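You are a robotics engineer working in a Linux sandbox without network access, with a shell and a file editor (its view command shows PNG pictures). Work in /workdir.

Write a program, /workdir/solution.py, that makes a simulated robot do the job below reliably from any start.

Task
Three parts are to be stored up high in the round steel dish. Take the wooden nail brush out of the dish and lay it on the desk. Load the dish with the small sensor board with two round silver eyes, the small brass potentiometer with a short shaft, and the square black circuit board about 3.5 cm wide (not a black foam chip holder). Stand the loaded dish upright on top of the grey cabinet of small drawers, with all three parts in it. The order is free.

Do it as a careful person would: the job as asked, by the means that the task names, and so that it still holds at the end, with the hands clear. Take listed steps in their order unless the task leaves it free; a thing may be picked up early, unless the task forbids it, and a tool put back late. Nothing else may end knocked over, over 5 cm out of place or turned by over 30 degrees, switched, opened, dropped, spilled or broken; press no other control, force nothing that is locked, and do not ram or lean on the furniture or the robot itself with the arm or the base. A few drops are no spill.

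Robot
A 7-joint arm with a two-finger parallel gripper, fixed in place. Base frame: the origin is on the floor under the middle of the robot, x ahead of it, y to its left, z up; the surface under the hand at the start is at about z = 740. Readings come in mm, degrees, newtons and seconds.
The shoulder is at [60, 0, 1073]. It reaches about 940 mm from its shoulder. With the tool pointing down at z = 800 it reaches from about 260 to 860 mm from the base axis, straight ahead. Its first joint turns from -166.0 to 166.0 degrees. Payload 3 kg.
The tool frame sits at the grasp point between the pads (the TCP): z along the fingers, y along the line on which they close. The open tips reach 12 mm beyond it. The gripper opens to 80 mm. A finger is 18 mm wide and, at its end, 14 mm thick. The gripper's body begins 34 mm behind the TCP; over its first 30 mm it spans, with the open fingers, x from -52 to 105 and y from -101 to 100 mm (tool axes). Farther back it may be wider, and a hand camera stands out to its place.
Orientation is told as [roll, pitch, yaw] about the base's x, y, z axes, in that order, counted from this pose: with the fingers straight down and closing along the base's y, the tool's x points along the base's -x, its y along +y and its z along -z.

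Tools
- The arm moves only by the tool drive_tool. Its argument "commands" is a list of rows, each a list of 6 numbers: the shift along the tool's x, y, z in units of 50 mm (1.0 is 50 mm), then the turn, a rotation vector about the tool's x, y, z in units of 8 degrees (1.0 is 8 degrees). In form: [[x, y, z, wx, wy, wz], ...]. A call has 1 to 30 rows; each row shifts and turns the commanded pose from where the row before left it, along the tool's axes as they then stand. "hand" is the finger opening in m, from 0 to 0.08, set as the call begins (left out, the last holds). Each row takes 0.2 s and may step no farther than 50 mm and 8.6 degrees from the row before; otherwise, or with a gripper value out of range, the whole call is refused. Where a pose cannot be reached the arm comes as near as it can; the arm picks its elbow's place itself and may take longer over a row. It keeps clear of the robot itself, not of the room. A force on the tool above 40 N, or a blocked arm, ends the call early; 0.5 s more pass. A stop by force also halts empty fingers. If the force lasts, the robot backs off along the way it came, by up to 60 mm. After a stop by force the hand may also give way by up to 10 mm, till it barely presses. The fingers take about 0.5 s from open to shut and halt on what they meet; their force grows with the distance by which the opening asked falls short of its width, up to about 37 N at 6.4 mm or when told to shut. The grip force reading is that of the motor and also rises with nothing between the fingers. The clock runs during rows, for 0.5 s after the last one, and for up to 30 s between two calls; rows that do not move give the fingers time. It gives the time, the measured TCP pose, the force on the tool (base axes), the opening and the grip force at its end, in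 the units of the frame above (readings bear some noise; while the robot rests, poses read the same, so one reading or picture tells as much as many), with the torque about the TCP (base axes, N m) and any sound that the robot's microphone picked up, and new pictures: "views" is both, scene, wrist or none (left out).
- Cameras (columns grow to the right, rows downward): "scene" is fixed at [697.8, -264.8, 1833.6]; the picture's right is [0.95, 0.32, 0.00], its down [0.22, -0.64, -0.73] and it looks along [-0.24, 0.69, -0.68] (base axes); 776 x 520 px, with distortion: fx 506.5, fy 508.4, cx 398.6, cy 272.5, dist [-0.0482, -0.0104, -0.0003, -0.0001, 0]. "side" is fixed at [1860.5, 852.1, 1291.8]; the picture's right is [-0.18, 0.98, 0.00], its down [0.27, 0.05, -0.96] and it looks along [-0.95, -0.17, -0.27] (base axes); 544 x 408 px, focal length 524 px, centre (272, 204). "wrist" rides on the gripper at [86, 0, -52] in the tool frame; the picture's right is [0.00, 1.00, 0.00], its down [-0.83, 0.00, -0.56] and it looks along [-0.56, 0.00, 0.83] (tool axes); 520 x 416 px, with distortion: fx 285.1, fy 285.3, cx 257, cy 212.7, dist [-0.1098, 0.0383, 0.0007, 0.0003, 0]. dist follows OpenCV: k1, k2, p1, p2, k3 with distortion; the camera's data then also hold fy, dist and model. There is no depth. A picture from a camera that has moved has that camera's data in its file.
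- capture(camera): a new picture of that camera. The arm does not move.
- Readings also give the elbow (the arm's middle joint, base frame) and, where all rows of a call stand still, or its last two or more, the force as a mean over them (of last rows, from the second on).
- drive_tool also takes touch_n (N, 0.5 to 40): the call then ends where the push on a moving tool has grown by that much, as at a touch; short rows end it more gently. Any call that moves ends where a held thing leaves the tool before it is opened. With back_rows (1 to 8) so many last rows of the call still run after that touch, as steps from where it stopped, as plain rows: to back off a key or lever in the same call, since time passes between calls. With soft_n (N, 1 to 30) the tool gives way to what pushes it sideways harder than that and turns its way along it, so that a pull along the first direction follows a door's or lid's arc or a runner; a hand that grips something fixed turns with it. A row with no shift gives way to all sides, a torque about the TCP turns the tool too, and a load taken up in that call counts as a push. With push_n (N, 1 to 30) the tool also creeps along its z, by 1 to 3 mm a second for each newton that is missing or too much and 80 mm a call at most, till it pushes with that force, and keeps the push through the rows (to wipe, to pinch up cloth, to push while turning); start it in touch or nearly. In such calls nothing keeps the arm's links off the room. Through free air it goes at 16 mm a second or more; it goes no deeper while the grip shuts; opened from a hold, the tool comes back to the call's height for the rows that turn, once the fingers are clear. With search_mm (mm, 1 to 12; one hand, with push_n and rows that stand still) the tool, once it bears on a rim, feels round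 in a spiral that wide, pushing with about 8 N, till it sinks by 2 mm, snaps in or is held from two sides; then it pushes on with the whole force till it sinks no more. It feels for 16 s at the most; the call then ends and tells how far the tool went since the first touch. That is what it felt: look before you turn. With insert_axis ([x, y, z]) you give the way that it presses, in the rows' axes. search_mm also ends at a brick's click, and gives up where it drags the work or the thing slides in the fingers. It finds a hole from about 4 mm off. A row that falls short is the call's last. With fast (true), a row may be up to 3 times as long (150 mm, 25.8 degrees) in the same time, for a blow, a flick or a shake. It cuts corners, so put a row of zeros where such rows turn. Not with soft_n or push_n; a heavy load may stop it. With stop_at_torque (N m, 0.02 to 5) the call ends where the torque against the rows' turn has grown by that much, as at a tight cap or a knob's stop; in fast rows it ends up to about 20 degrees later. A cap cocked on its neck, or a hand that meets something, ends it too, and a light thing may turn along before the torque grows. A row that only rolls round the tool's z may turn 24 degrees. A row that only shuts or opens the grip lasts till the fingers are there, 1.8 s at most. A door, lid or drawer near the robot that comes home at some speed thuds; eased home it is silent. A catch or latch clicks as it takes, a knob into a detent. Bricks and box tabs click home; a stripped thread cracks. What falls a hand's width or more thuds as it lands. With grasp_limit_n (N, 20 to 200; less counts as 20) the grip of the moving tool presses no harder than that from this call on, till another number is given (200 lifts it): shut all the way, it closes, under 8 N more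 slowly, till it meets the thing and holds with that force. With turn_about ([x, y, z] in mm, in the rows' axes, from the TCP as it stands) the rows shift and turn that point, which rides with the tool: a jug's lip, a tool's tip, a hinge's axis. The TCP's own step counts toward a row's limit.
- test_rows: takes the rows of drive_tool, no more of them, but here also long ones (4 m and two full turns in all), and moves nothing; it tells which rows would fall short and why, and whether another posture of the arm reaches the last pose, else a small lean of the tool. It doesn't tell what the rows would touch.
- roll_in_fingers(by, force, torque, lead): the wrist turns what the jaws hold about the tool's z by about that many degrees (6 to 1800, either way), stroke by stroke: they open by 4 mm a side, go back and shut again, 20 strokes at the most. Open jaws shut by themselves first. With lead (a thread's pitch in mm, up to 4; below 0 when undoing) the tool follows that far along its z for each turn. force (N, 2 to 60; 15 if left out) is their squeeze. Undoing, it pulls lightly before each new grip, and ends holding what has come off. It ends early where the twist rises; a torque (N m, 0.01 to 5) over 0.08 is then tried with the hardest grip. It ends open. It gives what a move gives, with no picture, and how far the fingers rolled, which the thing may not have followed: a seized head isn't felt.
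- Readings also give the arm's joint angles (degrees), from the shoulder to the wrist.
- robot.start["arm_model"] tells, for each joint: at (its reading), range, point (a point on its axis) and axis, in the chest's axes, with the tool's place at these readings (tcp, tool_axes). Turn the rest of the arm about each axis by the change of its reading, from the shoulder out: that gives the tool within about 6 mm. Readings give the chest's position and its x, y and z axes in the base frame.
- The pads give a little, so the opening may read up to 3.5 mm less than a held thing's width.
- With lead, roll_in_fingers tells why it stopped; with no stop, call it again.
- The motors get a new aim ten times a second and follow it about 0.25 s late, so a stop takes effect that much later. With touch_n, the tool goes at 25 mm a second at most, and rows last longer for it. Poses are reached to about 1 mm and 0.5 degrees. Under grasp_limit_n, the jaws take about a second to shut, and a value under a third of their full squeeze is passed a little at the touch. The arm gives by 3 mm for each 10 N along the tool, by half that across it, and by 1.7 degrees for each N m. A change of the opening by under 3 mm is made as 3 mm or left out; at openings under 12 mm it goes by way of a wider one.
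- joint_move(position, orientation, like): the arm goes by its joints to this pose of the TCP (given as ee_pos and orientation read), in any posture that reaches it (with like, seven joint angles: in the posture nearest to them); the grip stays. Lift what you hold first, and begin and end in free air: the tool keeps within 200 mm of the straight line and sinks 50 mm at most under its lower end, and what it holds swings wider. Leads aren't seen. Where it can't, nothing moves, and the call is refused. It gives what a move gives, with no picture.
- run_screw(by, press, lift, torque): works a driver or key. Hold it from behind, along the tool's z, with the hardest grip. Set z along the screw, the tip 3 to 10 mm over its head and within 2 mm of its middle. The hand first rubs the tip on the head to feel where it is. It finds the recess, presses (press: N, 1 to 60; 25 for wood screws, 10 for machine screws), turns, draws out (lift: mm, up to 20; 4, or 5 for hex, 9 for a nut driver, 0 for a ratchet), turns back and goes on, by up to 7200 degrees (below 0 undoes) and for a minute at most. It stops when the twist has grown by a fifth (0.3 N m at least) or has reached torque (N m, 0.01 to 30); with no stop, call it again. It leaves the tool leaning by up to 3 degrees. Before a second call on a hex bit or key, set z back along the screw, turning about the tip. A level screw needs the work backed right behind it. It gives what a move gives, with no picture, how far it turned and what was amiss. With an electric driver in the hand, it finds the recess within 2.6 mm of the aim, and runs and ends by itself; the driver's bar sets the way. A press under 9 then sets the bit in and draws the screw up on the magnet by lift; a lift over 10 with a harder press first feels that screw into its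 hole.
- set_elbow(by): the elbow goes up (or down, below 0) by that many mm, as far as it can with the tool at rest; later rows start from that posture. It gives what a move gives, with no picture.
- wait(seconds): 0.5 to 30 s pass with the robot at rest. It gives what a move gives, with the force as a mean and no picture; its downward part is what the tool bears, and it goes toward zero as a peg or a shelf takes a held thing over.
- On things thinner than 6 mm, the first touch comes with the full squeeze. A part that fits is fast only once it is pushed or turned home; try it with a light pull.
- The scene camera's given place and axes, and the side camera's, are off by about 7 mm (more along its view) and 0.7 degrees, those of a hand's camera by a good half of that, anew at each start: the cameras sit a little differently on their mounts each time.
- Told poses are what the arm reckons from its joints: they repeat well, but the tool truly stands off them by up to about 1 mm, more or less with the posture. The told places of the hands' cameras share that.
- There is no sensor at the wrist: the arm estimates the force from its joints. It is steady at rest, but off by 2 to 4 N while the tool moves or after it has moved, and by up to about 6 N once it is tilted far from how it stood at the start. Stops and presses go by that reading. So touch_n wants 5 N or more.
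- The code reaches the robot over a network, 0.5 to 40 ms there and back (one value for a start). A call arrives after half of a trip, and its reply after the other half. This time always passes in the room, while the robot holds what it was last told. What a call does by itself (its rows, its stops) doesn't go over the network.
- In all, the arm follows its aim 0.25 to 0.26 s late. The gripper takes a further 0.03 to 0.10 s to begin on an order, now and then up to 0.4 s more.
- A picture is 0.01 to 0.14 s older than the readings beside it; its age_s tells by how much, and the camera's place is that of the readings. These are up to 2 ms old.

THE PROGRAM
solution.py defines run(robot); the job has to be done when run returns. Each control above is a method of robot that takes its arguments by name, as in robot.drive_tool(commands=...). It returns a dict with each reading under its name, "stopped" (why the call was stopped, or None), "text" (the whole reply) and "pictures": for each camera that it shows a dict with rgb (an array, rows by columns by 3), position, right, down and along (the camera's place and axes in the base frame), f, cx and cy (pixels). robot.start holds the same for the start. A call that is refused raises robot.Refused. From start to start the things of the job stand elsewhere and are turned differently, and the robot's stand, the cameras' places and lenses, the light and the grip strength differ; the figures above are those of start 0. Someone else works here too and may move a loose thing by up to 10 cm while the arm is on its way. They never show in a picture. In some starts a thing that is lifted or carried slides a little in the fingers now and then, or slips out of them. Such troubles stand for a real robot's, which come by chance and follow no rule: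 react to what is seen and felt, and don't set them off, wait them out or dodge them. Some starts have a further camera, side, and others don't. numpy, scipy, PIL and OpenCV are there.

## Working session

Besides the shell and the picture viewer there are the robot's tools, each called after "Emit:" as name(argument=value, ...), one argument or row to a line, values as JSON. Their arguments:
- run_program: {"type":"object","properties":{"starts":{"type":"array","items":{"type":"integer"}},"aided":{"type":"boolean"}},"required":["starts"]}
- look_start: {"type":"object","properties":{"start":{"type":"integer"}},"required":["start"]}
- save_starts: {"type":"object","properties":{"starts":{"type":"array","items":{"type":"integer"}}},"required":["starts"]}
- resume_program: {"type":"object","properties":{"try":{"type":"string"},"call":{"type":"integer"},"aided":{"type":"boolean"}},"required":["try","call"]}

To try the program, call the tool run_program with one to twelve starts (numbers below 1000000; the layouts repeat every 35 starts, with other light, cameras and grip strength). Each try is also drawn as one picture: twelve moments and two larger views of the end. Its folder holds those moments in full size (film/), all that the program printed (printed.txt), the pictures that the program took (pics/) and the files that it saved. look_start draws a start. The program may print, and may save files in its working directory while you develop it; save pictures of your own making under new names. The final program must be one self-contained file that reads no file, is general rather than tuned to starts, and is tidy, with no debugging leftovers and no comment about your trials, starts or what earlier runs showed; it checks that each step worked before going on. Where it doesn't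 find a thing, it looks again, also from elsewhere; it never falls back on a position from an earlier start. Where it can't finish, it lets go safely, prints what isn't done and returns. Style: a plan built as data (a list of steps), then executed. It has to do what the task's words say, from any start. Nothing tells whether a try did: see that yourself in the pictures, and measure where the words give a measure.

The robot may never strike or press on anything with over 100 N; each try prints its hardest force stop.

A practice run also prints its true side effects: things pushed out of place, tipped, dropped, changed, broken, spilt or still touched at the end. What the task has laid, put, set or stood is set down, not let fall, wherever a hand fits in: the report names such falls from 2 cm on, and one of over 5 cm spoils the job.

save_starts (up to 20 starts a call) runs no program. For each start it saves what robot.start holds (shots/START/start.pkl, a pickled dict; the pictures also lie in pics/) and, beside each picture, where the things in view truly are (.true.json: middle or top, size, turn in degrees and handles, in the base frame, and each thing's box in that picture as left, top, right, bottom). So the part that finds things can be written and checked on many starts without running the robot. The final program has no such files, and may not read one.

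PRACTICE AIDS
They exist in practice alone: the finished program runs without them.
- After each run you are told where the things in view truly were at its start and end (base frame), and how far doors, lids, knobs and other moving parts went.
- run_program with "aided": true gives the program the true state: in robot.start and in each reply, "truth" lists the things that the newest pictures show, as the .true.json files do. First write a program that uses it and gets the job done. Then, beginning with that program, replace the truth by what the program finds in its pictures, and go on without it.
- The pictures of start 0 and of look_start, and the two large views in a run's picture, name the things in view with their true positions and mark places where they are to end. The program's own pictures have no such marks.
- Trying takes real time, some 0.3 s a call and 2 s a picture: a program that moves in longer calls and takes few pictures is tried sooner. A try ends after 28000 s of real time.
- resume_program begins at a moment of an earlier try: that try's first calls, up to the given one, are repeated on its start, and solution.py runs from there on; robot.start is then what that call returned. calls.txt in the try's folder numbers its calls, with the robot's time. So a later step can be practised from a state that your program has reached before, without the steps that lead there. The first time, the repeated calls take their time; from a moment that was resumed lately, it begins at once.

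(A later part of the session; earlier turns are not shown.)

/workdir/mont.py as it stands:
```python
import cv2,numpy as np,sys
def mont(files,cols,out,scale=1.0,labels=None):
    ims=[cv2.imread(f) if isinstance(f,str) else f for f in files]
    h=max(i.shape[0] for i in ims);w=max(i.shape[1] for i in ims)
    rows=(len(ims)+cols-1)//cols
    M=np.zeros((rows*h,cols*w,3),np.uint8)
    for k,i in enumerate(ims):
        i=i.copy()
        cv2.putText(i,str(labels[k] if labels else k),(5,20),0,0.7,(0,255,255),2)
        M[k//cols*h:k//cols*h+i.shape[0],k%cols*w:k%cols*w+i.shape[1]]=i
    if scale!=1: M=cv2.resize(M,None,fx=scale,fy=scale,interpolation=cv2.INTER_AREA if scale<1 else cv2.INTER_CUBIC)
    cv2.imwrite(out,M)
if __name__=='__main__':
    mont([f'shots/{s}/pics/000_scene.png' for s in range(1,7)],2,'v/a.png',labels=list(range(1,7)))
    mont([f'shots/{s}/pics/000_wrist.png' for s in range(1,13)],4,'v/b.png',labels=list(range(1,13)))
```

View /workdir/v/a.png

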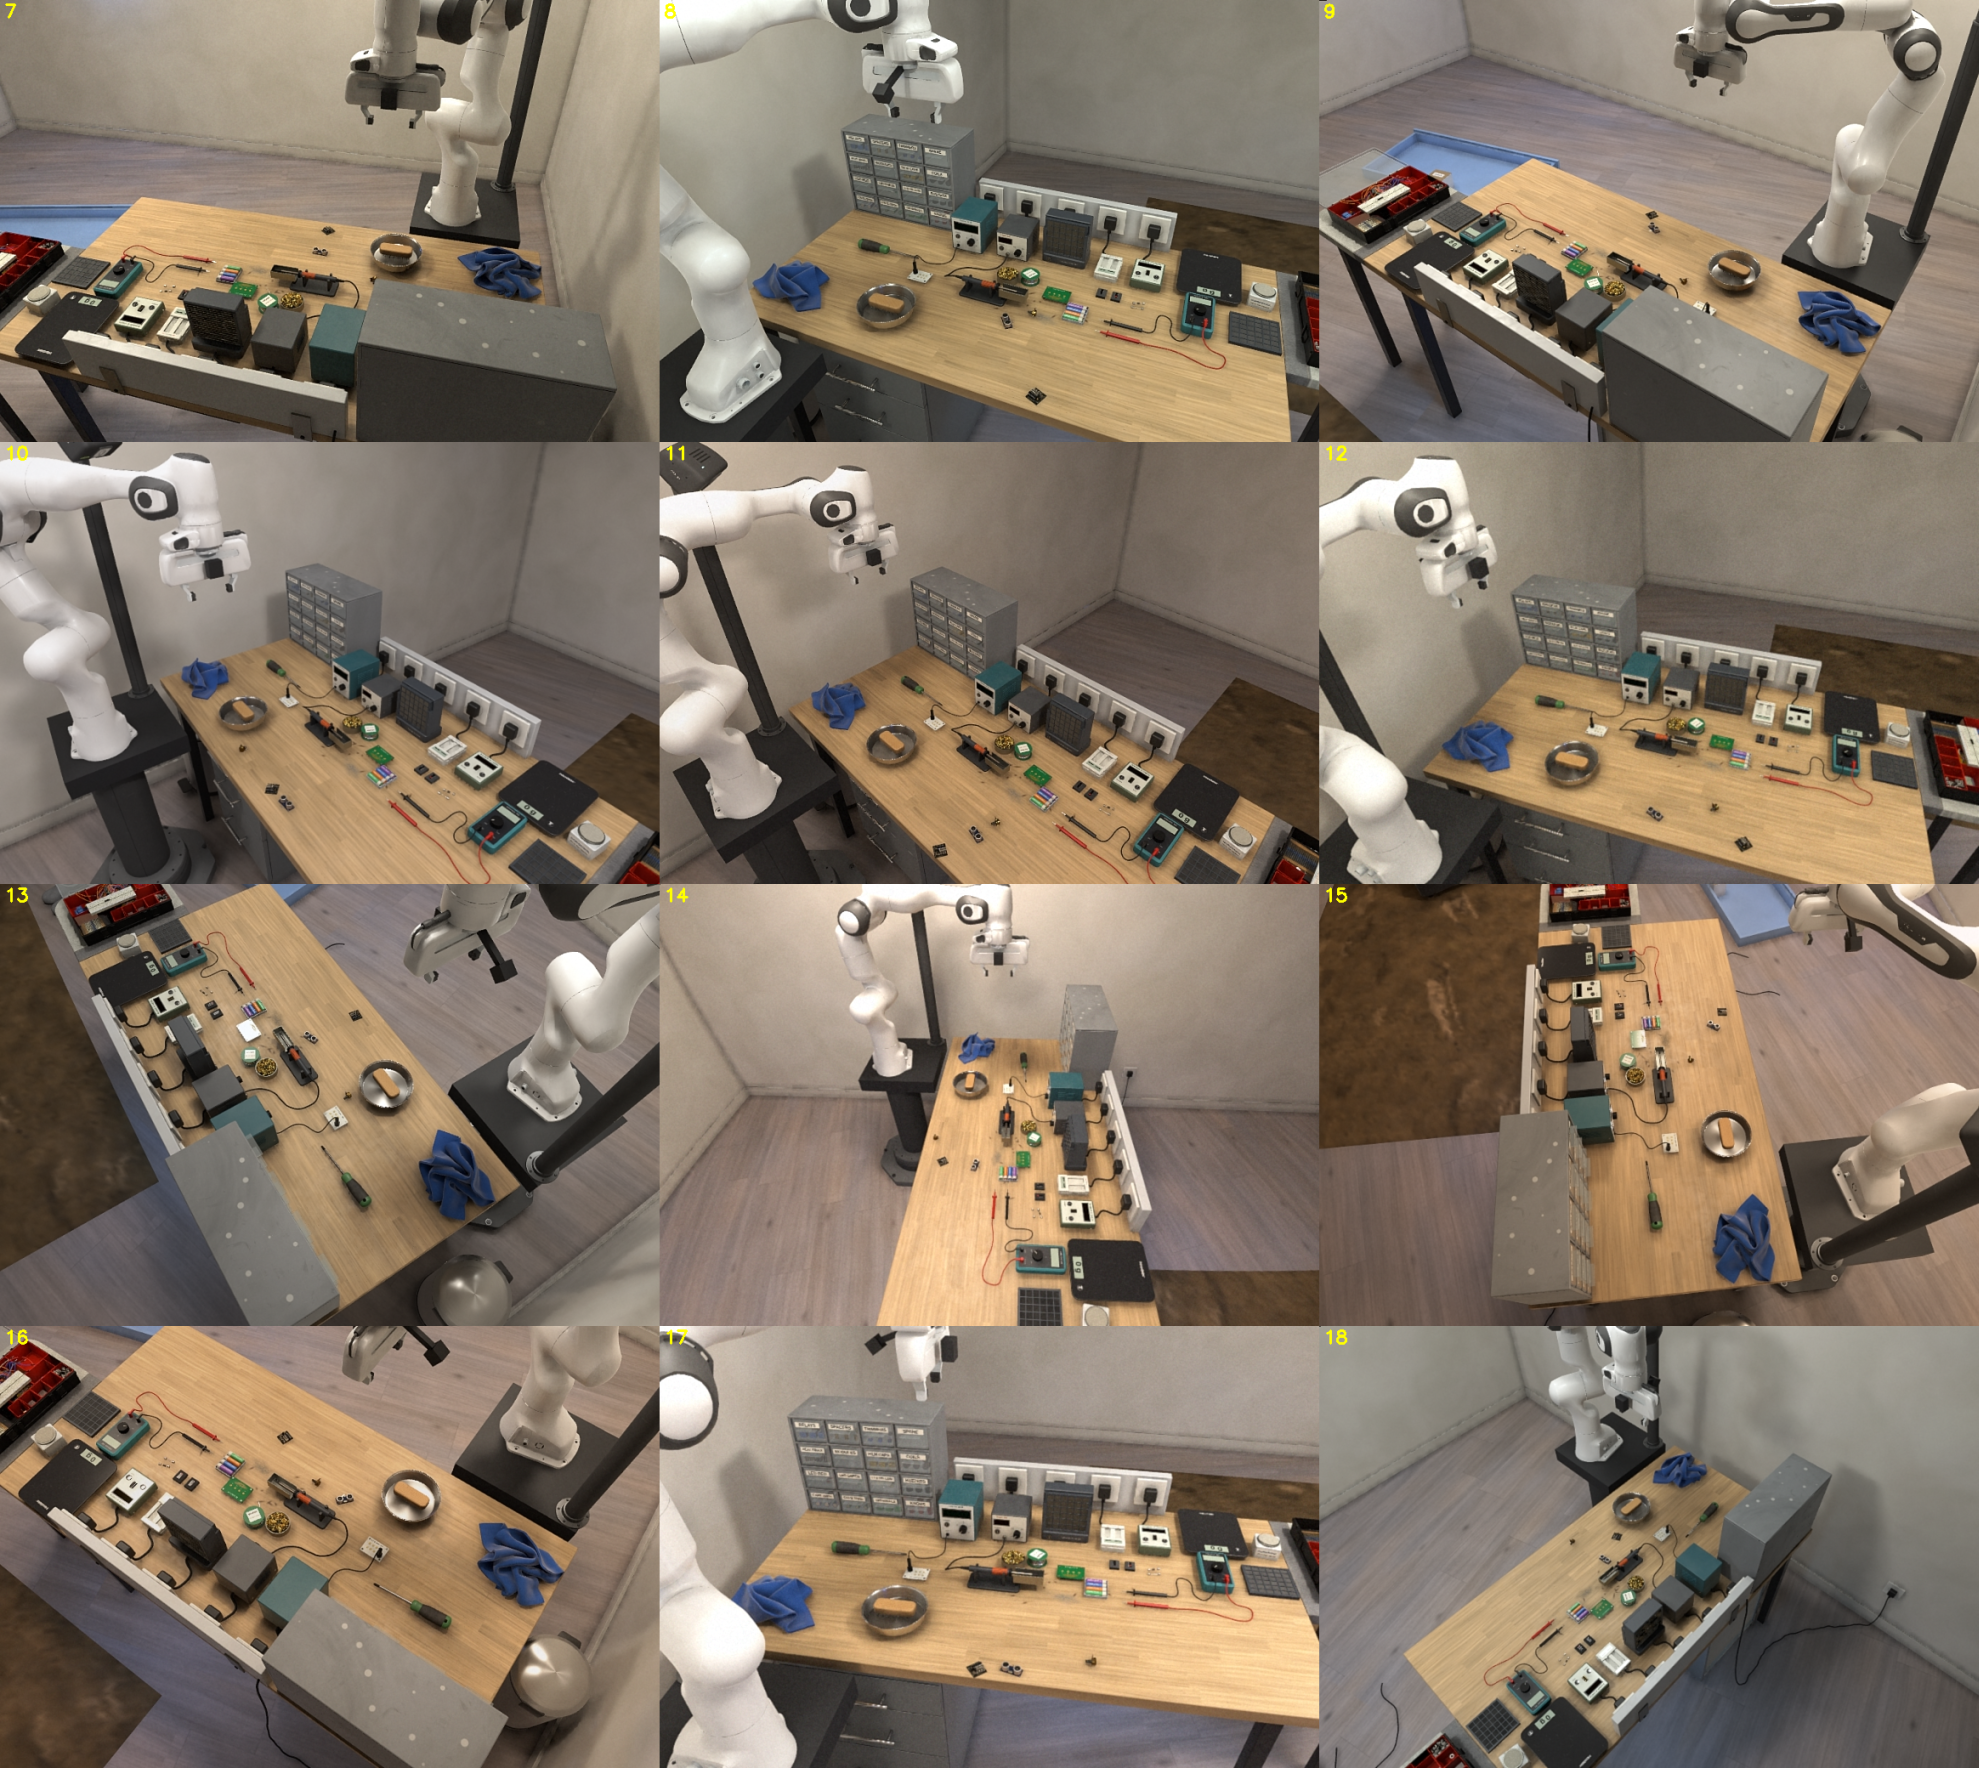

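View /workdir/v/b.png

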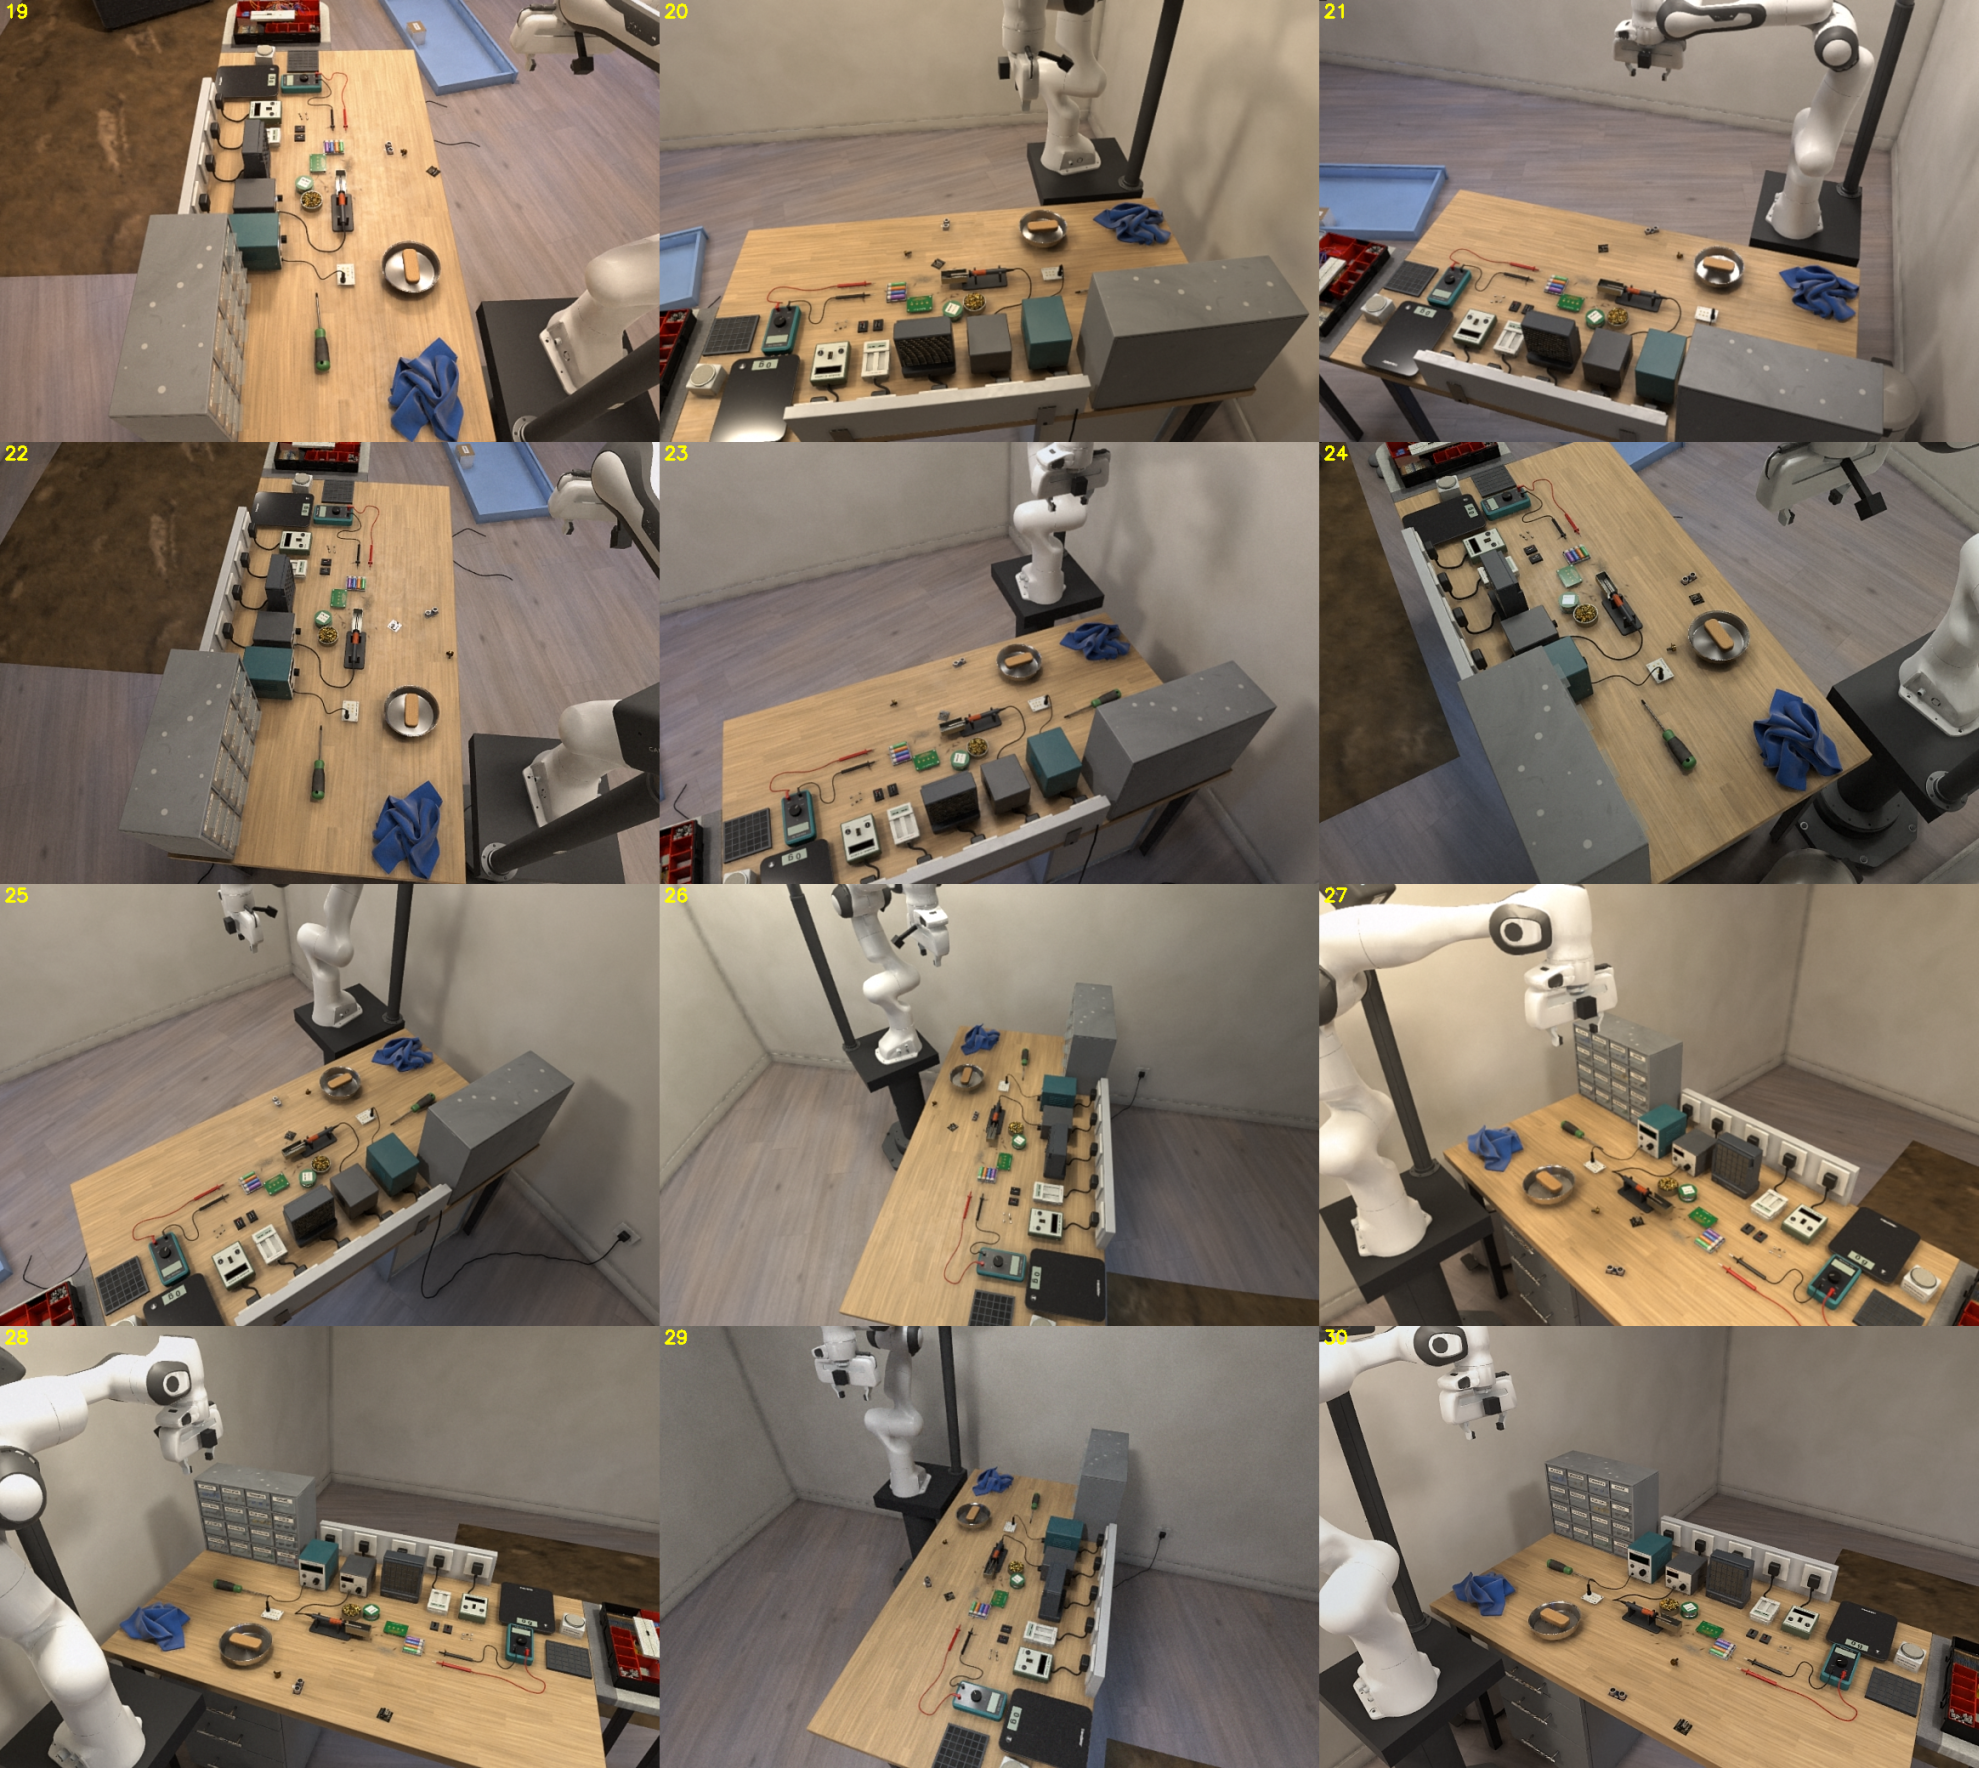

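View /workdir/v/c.png

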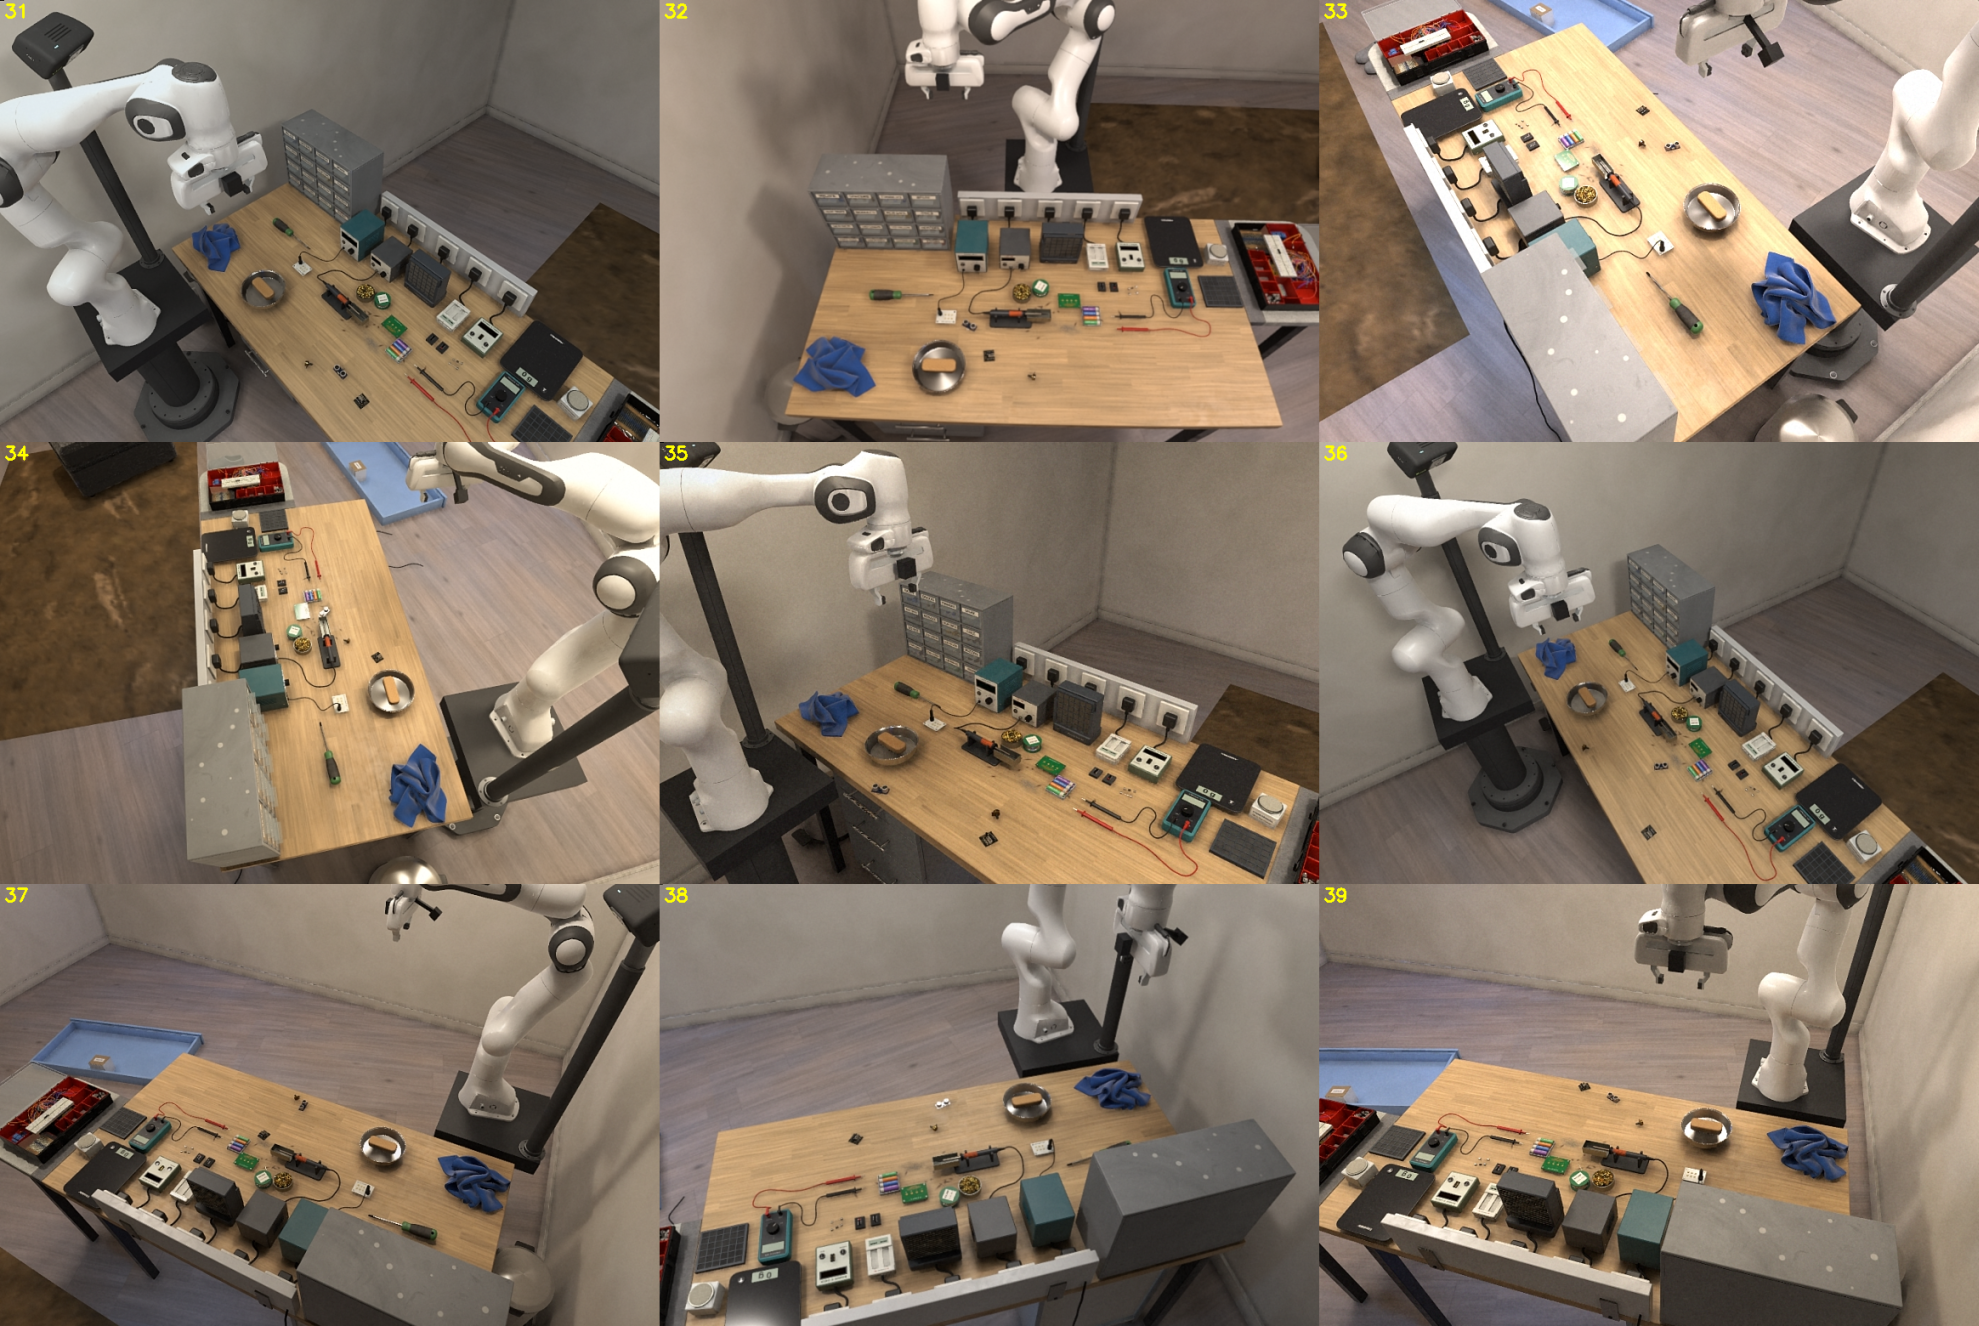

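```bash
cd /workdir; cat > base.py <<'E'
import numpy as np, cv2, pickle
from scipy.spatial.transform import Rotation as Rot
R0=np.diag([-1.,1,-1])
def rpy2R(o): return Rot.from_euler('xyz',o,degrees=True).as_matrix()@R0
def R2rpy(R): return Rot.from_matrix(R@R0).as_euler('xyz',degrees=True)
class Arm:
    def __init__(s,robot):
        s.robot=robot; s.last=robot.start; s.log=[]
    @property
    def p(s): return np.array(s.last['ee_pos'],float)
    @property
    def R(s): return rpy2R(s.last['orientation'])
    def rows(s,p0,Ra,p1,Rb,step=45,turn=8):
        rv=Rot.from_matrix(Ra.T@Rb).as_rotvec(degrees=True)
        n=int(max(1,np.ceil(np.linalg.norm(p1-p0)/step),np.ceil(np.linalg.norm(rv)/turn)))
        out=[];R=Ra
        for i in range(n):
            out.append([float(v) for v in np.r_[R.T@(p1-p0)/n/50,rv/n/8]])
            R=R@Rot.from_rotvec(rv/n,degrees=True).as_matrix()
        return out
    def go(s,p,R=None,step=45,turn=8,**kw):
        R=s.R if R is None else R
        p=np.array(p,float)
        rows=s.rows(s.p,s.R,p,R,step,turn)
        while rows:
            k=dict(kw)
            if len(rows)>30: k.pop('views',None)
            s.last=s.robot.drive_tool(commands=rows[:30],**k); rows=rows[30:]
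            if s.last['stopped']: break
        print('go',p.round(1),R2rpy(R).round(1),'->',s.last['ee_pos'],s.last['orientation'],s.last['stopped'],'F',s.last['ft_force'],'w',s.last['width'],s.last['gripper_force'],'q',s.last['joint angles'],'t',s.last['t'])
        return s.last
    def snap(s,name,cam='wrist'):
        r=s.robot.capture(camera=cam)
        s.log.append((name,cam,r,s.last))
        return r
    def save(s,f='log.pkl'):
        pickle.dump([(n,c,dict(r),dict(l)) for n,c,r,l in s.log],open(f,'wb'))
CAM=np.array([86,0,-52.]); ALONG=np.array([-.5627,0,.8267])
def look(target,dist,yaw,pitch):
    R=rpy2R([0,pitch,yaw])
    return np.array(target,float)-R@(ALONG*dist+CAM),R
E
cat base.py > solution.py; cat >> solution.py <<'E'
def run(robot):
    a=Arm(robot)
    T={t['name']:t for t in robot.start['truth']}
    print(list(robot.start.keys()))
    for n in ['steel parts dish','distance sensor','brass potentiometer','stepper driver board']:
        c=np.array(T[n]['centre']); az=np.degrees(np.arctan2(c[1],c[0]-60))
        for k,(d,yaw,pitch) in enumerate([(260,az,20),(170,az,0),(170,az+90,0)]):
            p,R=look(c,d+(40 if 'dish' in n else 0),yaw,pitch)
            a.go(p,R)
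            r=a.snap(f'{n}{k}')
    print(r['text']); print(r.keys())
    print(a.last['text']); print(a.last.keys())
    a.go([300,450,1150],rpy2R([0,0,60]))
    r=robot.test_rows(commands=[[-10,0,0,0,0,0],[-10,0,0,0,0,0]])
    print(r)
    r=robot.test_rows(commands=[[-1,0,0,0,0,0]])
    print(r)
    a.save()
E
```

```text
(no output)
```

Emit:
run_program(
  starts=[0],
  aided=true,
)

```text
start 0: the program ran to its end; ended at 33 s after 27 calls; force stops 0; side effects: none; picture: runs/003_start0/film.png
truly, at the start (base frame, mm): nail brush middle [200.0, 390.0, 771.0], turned 0.0 degrees; electronics desk top [480.0, 500.0, 740.0], turned 0.0 degrees; distance sensor middle [290.0, 268.0, 747.0], turned 26.0 degrees; parts dish top [200.0, 390.0, 754.0], turned 0.0 degrees; brass potentiometer middle [575.0, 391.0, 748.0], turned -44.0 degrees; stepper driver board middle [607.0, 328.0, 744.0], turned 161.0 degrees; steel parts dish middle [200.0, 390.0, 761.0], turned 0.0 degrees; small parts cabinet top top [-10.0, 885.0, 1040.0], turned 0.0 degrees
truly, at the end (base frame, mm): nail brush middle [200.0, 390.0, 771.0], turned 0.0 degrees; electronics desk top [480.0, 500.0, 740.0], turned 0.0 degrees; distance sensor middle [290.0, 268.0, 747.0], turned 26.0 degrees; parts dish top [200.0, 390.0, 754.0], turned 0.0 degrees; brass potentiometer middle [575.0, 391.0, 748.0], turned -44.0 degrees; stepper driver board middle [607.0, 328.0, 744.0], turned 161.0 degrees; steel parts dish middle [200.0, 390.0, 761.0], turned 0.0 degrees; small parts cabinet top top [-10.0, 885.0, 1040.0], turned 0.0 degrees; soldering iron middle [414.0, 556.0, 780.0], turned 0.0 degrees; supply lead plug middle [181.0, 563.0, 768.0], turned 0.0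 degrees; iron stand middle [428.0, 555.0, 763.0], turned 0.0 degrees; LED lamp board middle [200.0, 555.0, 749.0], turned 0.0 degrees; supply lead middle [210.0, 632.0, 760.0]; iron cord middle [325.0, 633.0, 751.0]; voltage dial middle [288.0, 712.0, 786.0], turned to 0.0 degrees (shut 0.0, open 270.0)
truly, parts that move: supply power key slides from 0 (shut) to 2 (open) mm: -0 at the start, -0 to -0 on the way, -0 at the end; voltage dial turns from 0 (shut) to 270 (open) degrees: 0 at the start, 0 to 0 on the way, 0 at the end; brass potentiometer shaft turns from 0 (shut) to 300 (open) degrees: 0 at the start, 0 to 0 on the way, 0 at the end
 dial', 'centre': [288.0, 712.0, 786.0], 'handles': [[288.0, 711.0, 786.0]], 'moves': 'turns', 'axis': [0.0, 1.0, 0.0], 'pivot': [288.0, 720.0, 786.0], 'now': 0.0, 'shut_open': [0.0, 270.0]}], 'pictures': {}}
{'stopped': None, 'text': 'every row is in reach', 'every row is in reach': '', 'truth': [{'name': 'nail brush', 'centre': [200.0, 390.0, 771.0], 'size': [95.0, 36.0, 34.0], 'yaw': 0.0, 'tilt': 0, 'foot_top_z': [754.0, 788.0]}, {'name': 'electronics desk', 'top': [480.0, 500.0, 740.0], 'size': [1100.0, 440.0], 'yaw': 0.0}, {'name': 'distance sensor', 'centre': [290.0, 268.0, 747.0], 'size': [45.0, 27.0, 14.0], 'yaw': 26.0, 'tilt': 2, 'foot_top_z': [739.0, 754.0]}, {'name': 'parts dish', 'top': [200.0, 390.0, 754.0], 'size': [94.0, 94.0], 'yaw': 0.0}, {'name': 'brass potentiometer', 'centre': [575.0, 391.0, 748.0], 'size': [15.0, 26.0, 17.0], 'yaw': -44.0, 'tilt': 4, 'foot_top_z': [739.0, 757.0]}, {'name': 'stepper driver board', 'centre': [607.0, 328.0, 744.0], 'size': [32.0, 34.0, 9.0], 'yaw': 161.0, 'tilt': 0, 'foot_top_z': [740.0, 749.0]}, {'name': 'steel parts dish', 'centre': [200.0, 390.0, 761.0], 'size': [150.0,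 146.0, 42.0], 'yaw': 0.0, 'tilt': 0, 'foot_top_z': [740.0, 782.0]}, {'name': 'small parts cabinet top', 'top': [-10.0, 885.0, 1040.0], 'size': [388.0, 148.0], 'yaw': 0.0}, {'name': 'soldering iron', 'centre': [414.0, 556.0, 780.0], 'size': [198.0, 22.0, 22.0], 'yaw': 0.0, 'tilt': 9, 'foot_top_z': [767.0, 793.0], 'handles': [[387.0, 556.0, 780.0]]}, {'name': 'supply lead plug', 'centre': [181.0, 563.0, 768.0], 'size': [10.0, 10.0, 34.0], 'yaw': 0.0, 'tilt': 0, 'foot_top_z': [751.0, 785.0]}, {'name': 'iron stand', 'centre': [428.0, 555.0, 763.0], 'size': [186.0, 60.0, 46.0], 'yaw': 0.0, 'tilt': 0, 'foot_top_z': [740.0, 786.0]}, {'name': 'LED lamp board', 'centre': [200.0, 555.0, 749.0], 'size': [60.0, 44.0, 19.0], 'yaw': 0.0, 'tilt': 0, 'foot_top_z': [740.0, 759.0]}, {'name': 'supply lead', 'centre': [210.0, 632.0, 760.0], 'corners': [[242.0, 717.0, 761.0], [181.0, 563.0, 784.0], [181.0, 563.0, 784.0], [242.0, 717.0, 761.0]], 'top_z': 799.0}, {'name': 'iron cord', 'centre': [325.0, 633.0, 751.0], 'corners': [[398.0, 730.0, 759.0], [271.0, 574.0, 754.0], [311.0, 554.0, 781.0], [398.0, 730.0, 759.0]], 'top_z': 781.0}, {'name': 'voltage dial', 'centre': [288.0, 712.0, 786.0], 'handles': [[288.0, 711.0, 786.0]], 'moves': 'turns', 'axis': [0.0, 1.0, 0.0], 'pivot': [288.0, 720.0, 786.0], 'now': 0.0, 'shut_open': [0.0, 270.0]}], 'pictures': {}}
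```

```bash
cd /workdir; ls runs/003_start0 runs/003_start0/*/ | head -70; cut -c1-330 runs/003_start0/printed.txt; python3 - <<'E'
import pickle,cv2
from mont import mont
L=pickle.load(open('runs/003_start0/log.pkl','rb'))
mont([r['pictures']['wrist']['rgb'][...,::-1] for n,c,r,l in L],3,'v/a.png',labels=[n for n,c,r,l in L])
E
```

```text
runs/003_start0:
calls.txt
film
film.png
log.pkl
pics
printed.txt
solution.py

runs/003_start0/film/:
00_0s.png
01_0s.png
02_7s.png
03_7s.png
04_15s.png
05_15s.png
06_22s.png
07_22s.png
08_30s.png
09_30s.png
10_33s.png
11_33s.png

runs/003_start0/pics/:
000_scene.json
000_scene.png
000_side.json
000_side.png
000_wrist.json
000_wrist.png
002_wrist.json
002_wrist.png
004_wrist.json
004_wrist.png
007_wrist.json
007_wrist.png
009_wrist.json
009_wrist.png
011_wrist.json
011_wrist.png
014_wrist.json
014_wrist.png
016_wrist.json
016_wrist.png
018_wrist.json
018_wrist.png
021_wrist.json
021_wrist.png
023_wrist.json
023_wrist.png
025_wrist.json
025_wrist.png
028_wrist.json
028_wrist.png
['stopped', 'text', 't', 'ee_pos', 'orientation', 'ft_force', 'ft_torque', 'width', 'gripper_force', 'joint angles', 'elbow', 'chest position', 'chest axes', 'truth', 'pictures', 'arm_model']
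go [196.4 379.9 973.5] [ 0.  20.  70.3] -> [196.8, 379.7, 973.3] [0.2, 20.0, 70.3] None F [-0.7, -0.1, 1.1] w 79.9 0.0 q [75.6, -5.4, -5.4, 137.7, -0.3, 67.7, 0.2] t 2.6
go [189.1 359.7 882.6] [ 0.   0.  70.3] -> [189.5, 359.7, 882.7] [-0.4, 0.2, 70.2] None F [-0.7, 1.7, -0.1] w 79.9 0.1 q [74.3, -6.1, -4.2, 159.4, -1.8, 26.9, 1.5] t 3.8
go [230.3 379.1 882.6] [  0.    0.  160.3] -> [230.2, 379.1, 882.7] [-0.4, 0.0, 160.5] None F [-2.3, 0.8, -0.1] w 79.9 0.1 q [74.7, -1.4, -9.0, 153.8, -0.4, 27.2, -94.3] t 6.8
go [289.4 267.3 920.7] [-0.  20.  49.4] -> [288.4, 266.8, 920.6] [0.3, 20.2, 49.2] None F [-0.9, -0.7, 0.8] w 79.9 0.0 q [65.2, -8.1, -16.1, 149.8, -2.1, 58.2, 1.9] t 10.4
go [283.7 260.7 835.5] [ 0.   0.  49.4] -> [284.3, 261.0, 835.7] [0.1, 0.0, 49.2] None F [-1.4, 0.4, 1.3] w 79.9 0.1 q [64.3, -1.5, -15.4, 166.0, -1.1, 15.5, 0.8] t 11.7
go [297.3 261.7 835.5] [  0.    0.  139.4] -> [297.3, 261.6, 836.2] [-0.1, 0.2, 139.5] None F [-0.9, 1.1, 0.4] w 79.9 0.1 q [63.0, -0.4, -15.4, 164.5, -1.0, 15.7, -90.9] t 14.7
go [574.3 390.4 921.7] [-0.  20.  37.2] -> [573.5, 391.1, 920.9] [-0.1, 20.1, 37.0] None F [-1.2, -0.9, 0.3] w 79.9 0.1 q [58.5, 42.2, -28.6, 81.4, 17.5, 81.6, -9.8] t 17.9
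go [567.3 385.2 836.5] [ 0.   0.  37.2] -> [567.8, 385.5, 836.7] [0.1, 0.0, 37.5] None F [-0.9, 1.7, 0.1] w 79.9 0.1 q [62.9, 37.6, -27.4, 106.4, 24.9, 42.1, -16.0] t 19.2
go [580.8 383.3 836.5] [  0.    0.  127.2] -> [581.2, 382.5, 836.4] [-0.1, 0.4, 127.2] None F [-0.9, 0.5, 0.1] w 79.9 0.0 q [46.9, 35.5, -11.3, 105.0, 9.4, 40.3, -96.7] t 22.3
go [606.2 327.5 917.7] [ 0.  20.  30.9] -> [606.0, 327.5, 917.2] [0.2, 19.9, 30.6] None F [-0.8, 0.3, -1.2] w 79.9 0.1 q [54.8, 41.3, -31.5, 84.7, 19.3, 80.2, -11.0] t 25.5
go [598.7 323.  832.5] [ 0.   0.  30.9] -> [599.0, 323.0, 834.5] [-0.1, 0.4, 31.5] None F [-0.3, 0.0, 0.8] w 79.9 0.1 q [57.9, 37.0, -28.5, 108.3, 25.6, 41.5, -16.9] t 26.7
go [612.  319.7 832.5] [  0.    0.  120.9] -> [612.4, 319.3, 830.9] [0.0, 0.1, 120.8] None F [-1.1, 0.4, -0.1] w 79.9 0.0 q [41.6, 35.1, -12.1, 107.0, 11.0, 38.9, -97.8] t 29.7
taken
dict_keys(['stopped', 'text', 'taken', 'truth', 'pictures'])
t: 29.7
ee_pos: [612.4, 319.3, 830.9]
orientation: [0.0, 0.1, 120.8]
ft_force: [-1.1, 0.4, -0.1]
ft_torque: [-0.22, -0.1, -0.22]
width: 79.9
gripper_force: 0.0
joint angles: [41.6, 35.1, -12.1, 107.0, 11.0, 38.9, -97.8]
elbow: [256.9, 151.2, 1284.9]
joints allow a turn about the tool's z of: [240.0, -150.0]
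chest position: [-0.2, 0.1, 1072.9]
chest axes: [[1.0, 0.0, 0.0], [0.0, 1.0, 0.0], [0.0, 0.0, 1.0]]
dict_keys(['stopped', 'text', 't', 'ee_pos', 'orientation', 'ft_force', 'ft_torque', 'width', 'gripper_force', 'joint angles', 'elbow', "joints allow a turn about the tool's z of", 'chest position', 'chest axes', 'truth', 'pictures'])
go [ 300.  450. 1150.] [ 0.  0. 60.] -> [298.4, 448.4, 1149.1] [0.1, -0.3, 59.5] None F [-1.1, 0.0, -1.2] w 79.9 0.0 q [65.6, -9.7, -3.4, 118.1, -0.5, 71.3, 2.9] t 32.5
{'stopped': None, 'text': 'would fall short: row 1, 2 (row 1: the arm is stretched; short by 258.0 mm and 0.0 degrees; no clear posture reaches the last pose from here)', 'would fall short': 'row 1, 2 (row 1: the arm is stretched; short by 258.0 mm and 0.0 degrees; no clear posture reaches the last pose from here)', 'truth': [{'
{'stopped': None, 'text': 'every row is in reach', 'every row is in reach': '', 'truth': [{'name': 'nail brush', 'centre': [200.0, 390.0, 771.0], 'size': [95.0, 36.0, 34.0], 'yaw': 0.0, 'tilt': 0, 'foot_top_z': [754.0, 788.0]}, {'name': 'electronics desk', 'top': [480.0, 500.0, 740.0], 'size': [1100.0, 440.0], 'yaw': 0.0}, {'nam
```

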